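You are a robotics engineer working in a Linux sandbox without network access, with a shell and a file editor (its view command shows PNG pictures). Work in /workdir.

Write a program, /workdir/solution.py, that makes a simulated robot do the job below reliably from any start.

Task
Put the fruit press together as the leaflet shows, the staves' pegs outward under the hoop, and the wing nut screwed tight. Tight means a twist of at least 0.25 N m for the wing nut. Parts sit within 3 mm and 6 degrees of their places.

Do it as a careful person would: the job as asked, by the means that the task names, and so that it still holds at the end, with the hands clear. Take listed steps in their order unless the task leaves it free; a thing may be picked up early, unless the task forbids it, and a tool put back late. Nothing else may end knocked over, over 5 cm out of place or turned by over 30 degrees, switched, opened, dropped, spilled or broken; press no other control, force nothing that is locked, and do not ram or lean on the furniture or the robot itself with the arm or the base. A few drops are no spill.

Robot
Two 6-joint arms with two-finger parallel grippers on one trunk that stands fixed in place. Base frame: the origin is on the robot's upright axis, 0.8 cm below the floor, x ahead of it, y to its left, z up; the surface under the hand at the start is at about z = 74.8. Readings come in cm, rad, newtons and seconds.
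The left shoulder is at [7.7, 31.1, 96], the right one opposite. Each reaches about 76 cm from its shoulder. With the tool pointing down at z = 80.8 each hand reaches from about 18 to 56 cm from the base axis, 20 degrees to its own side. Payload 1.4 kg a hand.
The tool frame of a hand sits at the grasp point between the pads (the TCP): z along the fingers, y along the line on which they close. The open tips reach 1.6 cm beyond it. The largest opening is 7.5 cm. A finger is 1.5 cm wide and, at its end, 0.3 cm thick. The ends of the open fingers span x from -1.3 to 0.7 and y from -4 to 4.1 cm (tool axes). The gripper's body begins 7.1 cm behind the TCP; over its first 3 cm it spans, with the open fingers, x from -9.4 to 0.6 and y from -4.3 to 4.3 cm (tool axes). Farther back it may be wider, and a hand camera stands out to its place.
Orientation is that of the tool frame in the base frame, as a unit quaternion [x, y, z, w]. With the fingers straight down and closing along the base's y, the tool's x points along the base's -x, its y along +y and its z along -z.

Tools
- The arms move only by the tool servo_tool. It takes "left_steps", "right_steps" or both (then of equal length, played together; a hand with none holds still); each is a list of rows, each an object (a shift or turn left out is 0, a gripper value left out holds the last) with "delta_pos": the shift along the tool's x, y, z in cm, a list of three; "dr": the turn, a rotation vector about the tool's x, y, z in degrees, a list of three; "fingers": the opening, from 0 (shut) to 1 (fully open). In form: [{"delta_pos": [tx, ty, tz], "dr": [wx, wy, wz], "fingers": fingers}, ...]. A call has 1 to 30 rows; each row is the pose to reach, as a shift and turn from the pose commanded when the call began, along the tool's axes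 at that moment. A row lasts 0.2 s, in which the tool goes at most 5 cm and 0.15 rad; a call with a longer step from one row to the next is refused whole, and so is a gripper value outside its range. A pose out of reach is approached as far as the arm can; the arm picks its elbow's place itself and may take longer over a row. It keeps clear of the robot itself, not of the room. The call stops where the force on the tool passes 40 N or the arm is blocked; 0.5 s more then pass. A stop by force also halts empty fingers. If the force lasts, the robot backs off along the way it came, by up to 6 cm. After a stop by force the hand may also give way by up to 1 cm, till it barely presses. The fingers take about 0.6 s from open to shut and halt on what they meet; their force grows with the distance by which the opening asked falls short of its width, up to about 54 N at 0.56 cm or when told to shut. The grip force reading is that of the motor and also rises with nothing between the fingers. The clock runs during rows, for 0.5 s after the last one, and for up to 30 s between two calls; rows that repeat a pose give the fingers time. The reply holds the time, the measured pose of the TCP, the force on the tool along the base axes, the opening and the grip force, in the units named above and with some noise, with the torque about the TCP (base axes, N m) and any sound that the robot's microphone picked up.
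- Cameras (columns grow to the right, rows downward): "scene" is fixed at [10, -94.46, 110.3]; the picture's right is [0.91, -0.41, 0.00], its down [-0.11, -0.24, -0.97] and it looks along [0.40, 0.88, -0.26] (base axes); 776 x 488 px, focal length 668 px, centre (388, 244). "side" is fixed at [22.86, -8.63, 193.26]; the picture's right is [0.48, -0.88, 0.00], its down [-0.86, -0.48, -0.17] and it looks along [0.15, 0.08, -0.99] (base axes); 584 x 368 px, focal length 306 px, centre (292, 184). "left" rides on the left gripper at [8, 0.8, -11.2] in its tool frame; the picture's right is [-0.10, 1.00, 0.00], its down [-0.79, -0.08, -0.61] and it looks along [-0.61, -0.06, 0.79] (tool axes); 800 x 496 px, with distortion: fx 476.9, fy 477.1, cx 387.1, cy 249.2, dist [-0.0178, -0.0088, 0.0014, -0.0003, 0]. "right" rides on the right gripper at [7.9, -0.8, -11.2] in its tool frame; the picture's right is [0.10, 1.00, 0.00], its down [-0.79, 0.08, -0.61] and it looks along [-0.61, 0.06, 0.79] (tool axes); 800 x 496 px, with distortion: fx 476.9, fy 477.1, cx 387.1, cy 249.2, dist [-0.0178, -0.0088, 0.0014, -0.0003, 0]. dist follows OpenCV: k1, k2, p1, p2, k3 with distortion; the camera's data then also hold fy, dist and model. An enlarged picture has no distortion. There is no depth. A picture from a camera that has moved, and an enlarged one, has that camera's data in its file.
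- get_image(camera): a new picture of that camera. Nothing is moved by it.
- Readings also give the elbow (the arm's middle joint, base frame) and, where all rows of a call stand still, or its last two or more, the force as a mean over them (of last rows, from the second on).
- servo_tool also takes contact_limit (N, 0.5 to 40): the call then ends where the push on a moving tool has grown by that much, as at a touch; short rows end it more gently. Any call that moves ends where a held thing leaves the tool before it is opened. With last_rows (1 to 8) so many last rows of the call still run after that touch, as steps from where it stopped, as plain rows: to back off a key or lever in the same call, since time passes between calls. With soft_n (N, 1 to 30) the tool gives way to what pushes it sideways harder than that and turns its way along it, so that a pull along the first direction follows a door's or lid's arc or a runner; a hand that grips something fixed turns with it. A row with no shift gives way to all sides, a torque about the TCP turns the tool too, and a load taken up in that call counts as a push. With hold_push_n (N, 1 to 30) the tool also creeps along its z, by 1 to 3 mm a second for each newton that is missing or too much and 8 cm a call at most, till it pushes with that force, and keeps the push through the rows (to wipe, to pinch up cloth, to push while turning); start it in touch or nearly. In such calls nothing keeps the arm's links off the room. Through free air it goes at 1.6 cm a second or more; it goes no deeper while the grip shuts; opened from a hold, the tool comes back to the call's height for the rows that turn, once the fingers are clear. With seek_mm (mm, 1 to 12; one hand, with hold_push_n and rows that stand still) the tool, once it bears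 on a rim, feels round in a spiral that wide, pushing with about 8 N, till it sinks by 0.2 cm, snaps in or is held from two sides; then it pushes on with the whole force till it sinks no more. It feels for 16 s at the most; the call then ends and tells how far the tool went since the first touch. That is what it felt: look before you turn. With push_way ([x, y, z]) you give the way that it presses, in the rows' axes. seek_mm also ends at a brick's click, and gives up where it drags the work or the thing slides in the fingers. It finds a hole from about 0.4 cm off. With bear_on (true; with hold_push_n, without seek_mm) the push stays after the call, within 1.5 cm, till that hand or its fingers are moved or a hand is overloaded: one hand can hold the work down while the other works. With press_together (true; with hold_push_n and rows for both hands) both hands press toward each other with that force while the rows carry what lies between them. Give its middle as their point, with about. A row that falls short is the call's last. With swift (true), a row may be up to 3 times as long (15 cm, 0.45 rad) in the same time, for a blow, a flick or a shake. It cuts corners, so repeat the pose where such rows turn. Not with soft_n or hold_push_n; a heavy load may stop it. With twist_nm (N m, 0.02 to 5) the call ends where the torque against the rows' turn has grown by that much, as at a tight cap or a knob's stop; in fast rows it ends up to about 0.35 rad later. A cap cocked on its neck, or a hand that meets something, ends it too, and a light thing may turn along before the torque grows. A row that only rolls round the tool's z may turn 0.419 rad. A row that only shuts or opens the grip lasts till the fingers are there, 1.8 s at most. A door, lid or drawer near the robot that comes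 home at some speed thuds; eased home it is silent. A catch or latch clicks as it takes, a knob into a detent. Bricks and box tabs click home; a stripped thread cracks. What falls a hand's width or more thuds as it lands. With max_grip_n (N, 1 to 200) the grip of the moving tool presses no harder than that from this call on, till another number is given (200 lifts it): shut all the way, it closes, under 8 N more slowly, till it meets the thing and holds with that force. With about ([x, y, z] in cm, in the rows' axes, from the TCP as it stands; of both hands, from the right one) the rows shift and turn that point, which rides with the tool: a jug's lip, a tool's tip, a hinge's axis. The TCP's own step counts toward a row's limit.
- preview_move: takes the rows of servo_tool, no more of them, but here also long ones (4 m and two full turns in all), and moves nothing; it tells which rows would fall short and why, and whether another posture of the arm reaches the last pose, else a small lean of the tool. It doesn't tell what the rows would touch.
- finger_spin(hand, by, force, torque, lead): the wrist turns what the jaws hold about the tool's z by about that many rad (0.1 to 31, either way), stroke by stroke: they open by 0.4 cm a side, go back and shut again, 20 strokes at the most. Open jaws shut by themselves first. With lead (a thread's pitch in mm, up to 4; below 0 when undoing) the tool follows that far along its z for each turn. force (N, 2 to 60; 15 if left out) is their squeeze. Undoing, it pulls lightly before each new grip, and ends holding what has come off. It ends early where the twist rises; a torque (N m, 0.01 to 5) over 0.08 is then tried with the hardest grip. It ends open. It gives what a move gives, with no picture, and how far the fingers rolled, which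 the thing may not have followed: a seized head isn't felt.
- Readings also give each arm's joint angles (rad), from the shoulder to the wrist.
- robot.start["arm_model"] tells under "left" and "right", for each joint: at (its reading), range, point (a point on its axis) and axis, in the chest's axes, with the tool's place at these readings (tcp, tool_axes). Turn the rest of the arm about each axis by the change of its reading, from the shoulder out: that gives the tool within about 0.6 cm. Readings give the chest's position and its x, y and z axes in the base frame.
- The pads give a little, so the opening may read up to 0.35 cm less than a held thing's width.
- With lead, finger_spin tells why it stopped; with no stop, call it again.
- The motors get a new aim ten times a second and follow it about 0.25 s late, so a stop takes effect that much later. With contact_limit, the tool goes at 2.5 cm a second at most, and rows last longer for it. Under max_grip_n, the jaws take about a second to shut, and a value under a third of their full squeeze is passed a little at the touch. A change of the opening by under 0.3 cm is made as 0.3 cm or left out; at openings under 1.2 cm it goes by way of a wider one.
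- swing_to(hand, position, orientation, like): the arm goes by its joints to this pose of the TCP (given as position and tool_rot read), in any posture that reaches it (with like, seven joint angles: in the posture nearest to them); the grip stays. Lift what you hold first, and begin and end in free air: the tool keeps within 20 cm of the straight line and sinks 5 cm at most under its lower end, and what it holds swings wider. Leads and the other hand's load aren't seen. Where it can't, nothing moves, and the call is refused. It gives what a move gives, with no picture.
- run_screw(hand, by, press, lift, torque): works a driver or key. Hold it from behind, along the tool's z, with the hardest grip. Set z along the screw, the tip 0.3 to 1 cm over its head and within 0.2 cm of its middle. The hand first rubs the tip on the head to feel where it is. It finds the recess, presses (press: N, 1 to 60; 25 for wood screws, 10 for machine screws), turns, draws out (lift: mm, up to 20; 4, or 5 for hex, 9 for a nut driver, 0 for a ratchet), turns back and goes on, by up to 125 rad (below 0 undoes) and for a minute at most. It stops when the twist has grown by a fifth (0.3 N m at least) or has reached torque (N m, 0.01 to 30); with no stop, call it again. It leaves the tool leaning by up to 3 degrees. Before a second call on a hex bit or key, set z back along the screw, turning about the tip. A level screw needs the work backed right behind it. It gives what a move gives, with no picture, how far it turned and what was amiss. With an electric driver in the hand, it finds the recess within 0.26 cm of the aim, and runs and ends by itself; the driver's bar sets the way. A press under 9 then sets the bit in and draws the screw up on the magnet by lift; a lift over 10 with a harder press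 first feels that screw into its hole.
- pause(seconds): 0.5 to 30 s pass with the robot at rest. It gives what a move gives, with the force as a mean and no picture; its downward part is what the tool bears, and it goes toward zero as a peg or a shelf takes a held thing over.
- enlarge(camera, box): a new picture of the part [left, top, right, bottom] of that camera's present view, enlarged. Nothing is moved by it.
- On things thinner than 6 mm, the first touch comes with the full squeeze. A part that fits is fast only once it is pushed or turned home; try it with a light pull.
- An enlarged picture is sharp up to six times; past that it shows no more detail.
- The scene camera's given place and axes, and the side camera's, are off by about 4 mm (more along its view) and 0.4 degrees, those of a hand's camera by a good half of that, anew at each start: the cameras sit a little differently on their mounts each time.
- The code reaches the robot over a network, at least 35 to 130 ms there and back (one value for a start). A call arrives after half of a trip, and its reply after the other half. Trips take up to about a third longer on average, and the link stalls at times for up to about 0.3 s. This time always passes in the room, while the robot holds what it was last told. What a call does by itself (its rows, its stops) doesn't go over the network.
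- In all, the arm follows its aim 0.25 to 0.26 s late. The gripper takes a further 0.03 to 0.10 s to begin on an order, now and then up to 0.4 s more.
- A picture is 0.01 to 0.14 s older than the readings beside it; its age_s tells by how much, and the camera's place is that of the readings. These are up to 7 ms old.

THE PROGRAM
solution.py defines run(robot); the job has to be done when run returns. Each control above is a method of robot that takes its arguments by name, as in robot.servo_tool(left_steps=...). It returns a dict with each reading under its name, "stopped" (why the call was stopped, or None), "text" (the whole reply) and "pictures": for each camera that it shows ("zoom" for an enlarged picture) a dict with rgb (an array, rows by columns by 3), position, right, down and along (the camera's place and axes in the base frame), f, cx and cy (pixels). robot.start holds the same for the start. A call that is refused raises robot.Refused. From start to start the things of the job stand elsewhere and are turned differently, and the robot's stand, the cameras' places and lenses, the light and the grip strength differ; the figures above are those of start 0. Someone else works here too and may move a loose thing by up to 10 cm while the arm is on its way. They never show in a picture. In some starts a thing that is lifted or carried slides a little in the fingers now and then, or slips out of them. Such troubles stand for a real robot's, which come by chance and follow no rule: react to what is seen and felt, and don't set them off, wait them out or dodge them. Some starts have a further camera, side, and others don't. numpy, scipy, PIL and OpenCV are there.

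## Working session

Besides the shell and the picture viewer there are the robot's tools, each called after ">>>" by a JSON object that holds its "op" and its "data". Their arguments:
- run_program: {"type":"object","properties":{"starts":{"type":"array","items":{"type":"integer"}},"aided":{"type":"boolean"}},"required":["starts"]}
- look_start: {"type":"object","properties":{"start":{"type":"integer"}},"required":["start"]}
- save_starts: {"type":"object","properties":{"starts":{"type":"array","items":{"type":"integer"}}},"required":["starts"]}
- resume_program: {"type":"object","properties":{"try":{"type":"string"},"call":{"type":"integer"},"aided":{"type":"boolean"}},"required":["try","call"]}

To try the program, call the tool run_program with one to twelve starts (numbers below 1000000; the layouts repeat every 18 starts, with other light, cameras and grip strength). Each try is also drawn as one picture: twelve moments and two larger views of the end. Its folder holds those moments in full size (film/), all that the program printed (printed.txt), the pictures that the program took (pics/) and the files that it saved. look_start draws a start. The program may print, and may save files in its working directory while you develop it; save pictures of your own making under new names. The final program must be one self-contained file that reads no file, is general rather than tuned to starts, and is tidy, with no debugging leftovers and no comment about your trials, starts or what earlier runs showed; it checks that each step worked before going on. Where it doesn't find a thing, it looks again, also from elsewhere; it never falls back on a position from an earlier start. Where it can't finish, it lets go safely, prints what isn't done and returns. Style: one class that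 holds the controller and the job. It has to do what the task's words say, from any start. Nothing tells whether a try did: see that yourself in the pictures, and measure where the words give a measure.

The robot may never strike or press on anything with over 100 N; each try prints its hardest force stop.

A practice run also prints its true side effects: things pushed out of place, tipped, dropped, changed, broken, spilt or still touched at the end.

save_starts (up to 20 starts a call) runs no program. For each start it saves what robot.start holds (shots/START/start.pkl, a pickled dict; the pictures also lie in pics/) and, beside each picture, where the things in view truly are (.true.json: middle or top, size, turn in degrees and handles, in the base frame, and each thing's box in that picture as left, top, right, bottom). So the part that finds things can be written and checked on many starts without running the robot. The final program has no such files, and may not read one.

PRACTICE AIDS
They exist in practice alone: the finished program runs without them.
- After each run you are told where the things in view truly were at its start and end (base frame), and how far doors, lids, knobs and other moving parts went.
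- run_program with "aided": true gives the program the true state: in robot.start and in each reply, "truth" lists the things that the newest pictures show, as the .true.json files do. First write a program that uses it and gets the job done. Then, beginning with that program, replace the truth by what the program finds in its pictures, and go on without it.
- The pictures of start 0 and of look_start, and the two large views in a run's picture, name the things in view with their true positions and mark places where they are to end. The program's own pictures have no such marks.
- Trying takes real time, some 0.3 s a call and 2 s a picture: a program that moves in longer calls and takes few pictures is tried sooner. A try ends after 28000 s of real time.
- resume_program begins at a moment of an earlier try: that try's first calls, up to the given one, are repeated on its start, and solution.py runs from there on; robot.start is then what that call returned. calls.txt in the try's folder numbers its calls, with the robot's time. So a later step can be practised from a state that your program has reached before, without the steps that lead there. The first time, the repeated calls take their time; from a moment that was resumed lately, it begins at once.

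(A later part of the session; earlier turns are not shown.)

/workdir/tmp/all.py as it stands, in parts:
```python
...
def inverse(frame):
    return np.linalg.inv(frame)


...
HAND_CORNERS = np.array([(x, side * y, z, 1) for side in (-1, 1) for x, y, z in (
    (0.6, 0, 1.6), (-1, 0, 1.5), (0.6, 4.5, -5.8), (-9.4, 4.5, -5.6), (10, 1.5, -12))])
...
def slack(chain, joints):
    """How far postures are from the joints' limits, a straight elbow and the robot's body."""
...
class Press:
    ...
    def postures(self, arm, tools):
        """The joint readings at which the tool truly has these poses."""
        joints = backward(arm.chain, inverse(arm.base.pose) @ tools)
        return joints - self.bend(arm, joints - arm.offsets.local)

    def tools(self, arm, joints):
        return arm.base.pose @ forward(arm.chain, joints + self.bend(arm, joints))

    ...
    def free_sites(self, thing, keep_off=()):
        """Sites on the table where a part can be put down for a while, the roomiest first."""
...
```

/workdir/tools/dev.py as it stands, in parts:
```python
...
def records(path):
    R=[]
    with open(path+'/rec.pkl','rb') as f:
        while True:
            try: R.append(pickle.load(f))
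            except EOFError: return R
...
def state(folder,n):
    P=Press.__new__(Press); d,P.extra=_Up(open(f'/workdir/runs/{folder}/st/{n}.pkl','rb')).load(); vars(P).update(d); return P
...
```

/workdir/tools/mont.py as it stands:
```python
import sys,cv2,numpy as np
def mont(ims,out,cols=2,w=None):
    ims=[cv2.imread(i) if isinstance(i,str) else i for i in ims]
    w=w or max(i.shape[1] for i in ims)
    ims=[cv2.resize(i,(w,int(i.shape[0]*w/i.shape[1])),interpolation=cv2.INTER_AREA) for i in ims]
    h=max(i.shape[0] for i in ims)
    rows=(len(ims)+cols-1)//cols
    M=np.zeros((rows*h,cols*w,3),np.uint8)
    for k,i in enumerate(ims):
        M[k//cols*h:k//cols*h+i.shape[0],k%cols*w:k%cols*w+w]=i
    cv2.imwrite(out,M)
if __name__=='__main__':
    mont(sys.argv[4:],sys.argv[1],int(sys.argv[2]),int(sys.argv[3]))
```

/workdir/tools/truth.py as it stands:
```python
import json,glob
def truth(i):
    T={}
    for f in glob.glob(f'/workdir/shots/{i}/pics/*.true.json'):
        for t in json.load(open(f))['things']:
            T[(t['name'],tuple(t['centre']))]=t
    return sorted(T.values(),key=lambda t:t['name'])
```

View /workdir/tmp/a.jpg

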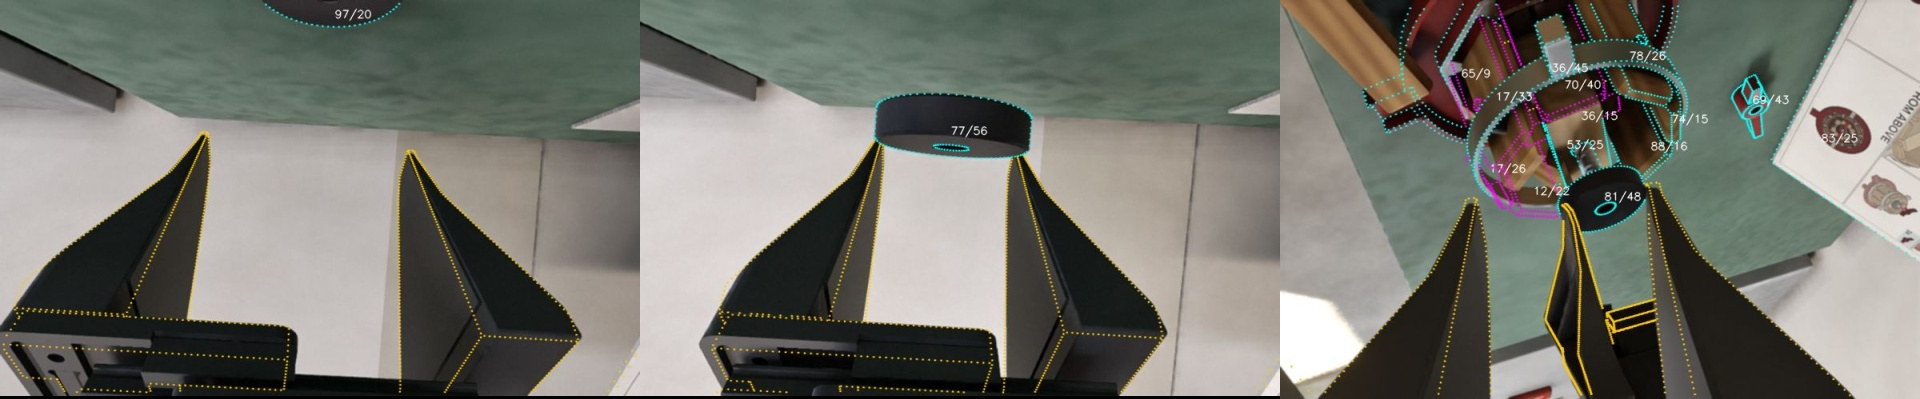

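```bash
cd /workdir && grep "follow right" runs/023_start71/log.txt | awk -F'[][|]' '$2>300 && $2<570' | cut -c1-130; cat > tmp/t4.py <<'E'
from dev import *
P=state('023_start71',946)
arm=P.arms[1]; thing=arm.load
grips = SimpleNamespace(tools=inverse(thing.local)[None], costs=np.zeros(1))
sites = np.reshape(P.free_sites(thing), (-1, 3, 4, 4)); print(grips.tools,sites[0,-1],(sites[0,-1]@grips.tools[0]@HAND_CORNERS.T)[2])
print(sites[::12,-1,:2,3].round().tolist()); print(slack(arm.chain,P.postures(arm,sites[:,-1]@grips.tools[0])).reshape(-1,12).max(1))
R=records('runs/023_start71'); print(R[218][2]['text'])
E
./py tmp/t4.py
```

```text
[314|162|132]    follow right [ 2. -3. 11.  5. -3.  2.] [  8.  23. -15. -21.  12. -15.] [-0.46 -0.03 -0.2 ]
[316|164|133]    follow right [ 3. -2.  0.  3. -4.  2.] [  9.  24.  15. -22.  12. -11.] [-0.09  0.18  0.06]
[318|165|133]    follow right [-4. -3.  6. -3. -4. -1.] [ -8.  25.  13. -23.  13. -16.] [-0.08 -0.15 -0.04]
[319|166|133]    follow right [ 3. -1.  5. -4.  0. -2.] [  8.  25. -15.  19.  14.   3.] [-0.12  0.09 -0.06]
[321|167|133]    follow right [-2.  0.  4.  0. -1. -0.] [ -7.  25. -16.  19.  12.  14.] [-0.11 -0.15 -0.11]
[324|169|133]    follow right [-0. 14.  2. -0. -1. -2.] [ -7. -25. -16.  19.   7.   5.] [-0.25 -0.1  -0.65]
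[328|171|134]    follow right [  9. -17.  -9.  10.  -4.   2.] [  7. -25.  15. -22.  14.  13.] [-0.37  0.51  1.07]
[331|173|135]    follow right [ 1. -3. 16.  7. -2.  1.] [ -5.  25.  17. -24. -11. -14.] [-0.38 -0.43 -0.41]
[333|177|138]    follow right [ 1. -3.  4. -1. -2. -3.] [ -7.  26. -16. -25. -16. -15.] [-0.09  0.01  0.06]
[334|178|138]    follow right [ 1. -0. -3.  1.  2. -1.] [ -7.  26. -17. -16.  14.  14.] [0.01 0.09 0.13]
[336|179|138]    follow right [-0. -1. -0. -1. -1.  3.] [ -7.  26.  15. -25. -12.  14.] [0.02 0.05 0.08]
[338|180|138]    follow right [ 1. -3.  0.  1. -0. -0.] [ -0.  27.  15. -25.   4. -15.] [-0.03  0.03  0.13]
[340|181|138]    follow right [-1. -3. -9. 10. -1. -1.] [ -7.  27.  15. -25.   6. -13.] [0.06 0.05 0.35]
[344|184|138]    follow right [-2. 13. 13. -8.  1. -0.] [ -6. -23. -17.  19.  -1.  -5.] [-0.08 -0.33 -1.06]
[354|189|141]    follow right [ -0. -11.  -8.  10.   8.  -7.] [ -7. -23.  11.  21. -15.   4.] [-0.12  0.05  0.2 ]
[512|290|172]    follow right [ -7.   7.  -5.   2.   1. -36.] [  7.  27. -19. -25.  14. -15.] [ 0.27 -0.34 -0.08]
[518|293|173]    follow right [-10.   1.  -7.   1.   1. -40.] [ -7.  25. -17.  21. -15. -13.] [ 0.48 -0.45  0.32]
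[521|294|173]    follow right [ -7.   3. -17.   7.   1. -37.] [ -7.  25. -17.  21. -15. -13.] [ 0.52 -0.28  0.49]
[525|295|173]    follow right [ -4.  27. -13.  -3.   5. -37.] [  7. -25.  15.  21.  14.  14.] [ 0.16 -0.3  -0.98]
[527|296|173]    follow right [  6.  27. -31.  12.  25. -19.] [ -7. -25. -17.  20. -15. -13.] [ 0.31  0.09 -0.4 ]
[529|297|173]    follow right [  7.  15.   5.  -1.  28. -13.] [ -8. -27.  15.  20. -17. -11.] [ 0.   -0.06 -0.86]
[533|299|174]    follow right [ 12.  16. -15.  -4.  26. -16.] [  7. -29. -16.  19.  14.  13.] [ 0.35  0.24 -0.21]
[537|301|175]    follow right [  4.  16. -27.   8.  21. -26.] [-10. -31.  14. -25. -19.  13.] [ 0.4  -0.08 -0.11]
[543|305|182]    follow right [ -4.  10. -43.  31.   6. -28.] [-10.  24. -15. -27. -21.  -9.] [ 0.5  -0.36  0.56]
[545|307|183]    follow right [  3.  19. -51.  46.   4. -29.] [  7.  25.  -5. -29. -21.  14.] [0.19 0.03 0.1 ]
[547|308|183]    follow right [ -4.  14. -55.  42.   2. -28.] [-10. -33.  16. -31. -22.  16.] [ 0.54 -0.27  0.61]
[549|309|183]    follow right [  3.  13. -53.  39.   3. -27.] [  7. -35.  18. -33. -23.  18.] [0.47 0.13 0.63]
[550|310|183]    follow right [ -4.  14. -55.  35.   1. -27.] [ -9. -37.  20. -35. -23.  20.] [ 0.69 -0.23  0.75]
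[554|312|183]    follow right [  0.  35. -70.  44.   1.  -2.] [ -7. -39. -17.  21. -19.  20.] [ 0.29  0.07 -0.14]
[557|314|184]    follow right [ -3.  14. -22.  32.  14. -37.] [  6.  23.  22. -37. -24.  -7.] [ 0.26 -0.31 -0.32]
[559|316|185]    follow right [ -6.   6. -17.  31.  15. -34.] [  6.  21.  24. -39. -26.  22.] [ 0.29 -0.45 -0.16]
[561|317|185]    follow right [ -6.  -2. -18.  33.  -6. -37.] [  6.  21.  24. -39. -26.  22.] [ 0.3  -0.17  0.39]
[566|320|185]    follow right [ -1.   7. -12.  24.  -1.  -3.] [ -1. -39. -17.  21.  -7.  15.] [-0.15 -0.09 -0.12]
[[[ 0.39   0.253 -0.885  0.221]
  [ 0.107 -0.967 -0.229  0.108]
  [-0.914 -0.006 -0.405  1.338]
  [ 0.     0.     0.     1.   ]]] [[  1.     0.     0.    40.8 ]
 [  0.     1.     0.   -30.6 ]
 [  0.     0.     1.     0.56]
 [  0.     0.     0.     1.  ]] [ 0.702  2.206  3.721 12.785 -2.382  0.702  2.206  3.671 12.735 -2.399]
[[41.0, -31.0], [41.0, -23.0], [39.0, -16.0], [43.0, -38.0], [39.0, -9.0], [46.0, -27.0], [43.0, -45.0], [46.0, -20.0], [30.0, 61.0], [48.0, -34.0], [44.0, -13.0], [37.0, -2.0], [48.0, -41.0], [44.0, -5.0], [37.0, 63.0], [52.0, -23.0]]
[ 0.216  0.404  0.362  0.452  0.417  0.491  0.453  0.437 -0.13   0.548  0.547  0.424  0.451  0.608 -0.131  0.568]
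t: 403.3
left_position: [32.59, 70.28, 85.17]
left_tool_rot: [0.974, -0.225, 0.004, 0.01]
left_contact_force: [1.4, 3.4, 0.8]
left_moment: [-0.07, 0.01, 0.05]
left_width: 2.12
left_grasp_force: 58.0
left_joint angles: [-1.084, 0.932, 0.0, 0.983, 1.244, 1.557, 1.604]
left_elbow: [16.9, 50.5, 111.7]
right_position: [26.86, -20.47, 106.32]
right_tool_rot: [0.681, 0.406, 0.483, -0.372]
right_contact_force: [-1.0, -1.1, 0.6]
right_moment: [-0.01, -0.03, -0.01]
right_width: 3.8
right_grasp_force: 0.0
right_joint angles: [-0.421, -0.377, 0.0, 2.464, 1.215, 0.262, 1.524]
right_elbow: [-1.0, -26.9, 120.61]
left joints allow a turn about the tool's z of: [1.047, -0.349]
the left forearm leant on something, up to 18 N
chest position: [0.0, 0.01, 95.99]
chest axes: [[1.0, 0.0, 0.0], [0.0, 1.0, 0.0], [0.0, 0.0, 1.0]]
stops so far: 1
stopped in row 4 (left hand): the arm was blocked; the commanded pose is now the measured one
```

```bash
cd /workdir && cat > tmp/t4.py <<'E'
from dev import *
import collections
for f in sorted(glob.glob('runs/0[12]*/rec.pkl')):
    try: R=records(f[:-8])
    except Exception: continue
    for i,r in enumerate(R):
        if isinstance(r[2],dict):
            for l in r[2].get('text','').splitlines():
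                if 'leant' in l or 'sound' in l or 'heard' in l: print(f,i,l)
E
./py tmp/t4.py; ls runs/023_start71/pics | head -5; ls runs/023_start71/film shots/17/pics; python3 tools/mont.py tmp/a.jpg 2 900 runs/023_start71/film/*0[56]*.png shots/17/pics/*s[ic]*e.png runs/023_start71/dbg/{146,148}.jpg
```

```text
runs/023_start71/rec.pkl 218 the left forearm leant on something, up to 18 N
runs/023_start71/rec.pkl 220 the left forearm leant on something, up to 14 N
000_left.json
000_left.png
000_right.json
000_right.png
000_scene.json
runs/023_start71/film:
00_0s.png
01_43s.png
02_89s.png
03_189s.png
04_270s.png
05_374s.png
06_514s.png
07_717s.png
08_931s.png
09_1149s.png
10_1342s.png
11_1502s.png

shots/17/pics:
000_left.json
000_left.png
000_left.true.json
000_right.json
000_right.png
000_right.true.json
000_scene.json
000_scene.png
000_scene.true.json
000_side.json
000_side.png
000_side.true.json
```

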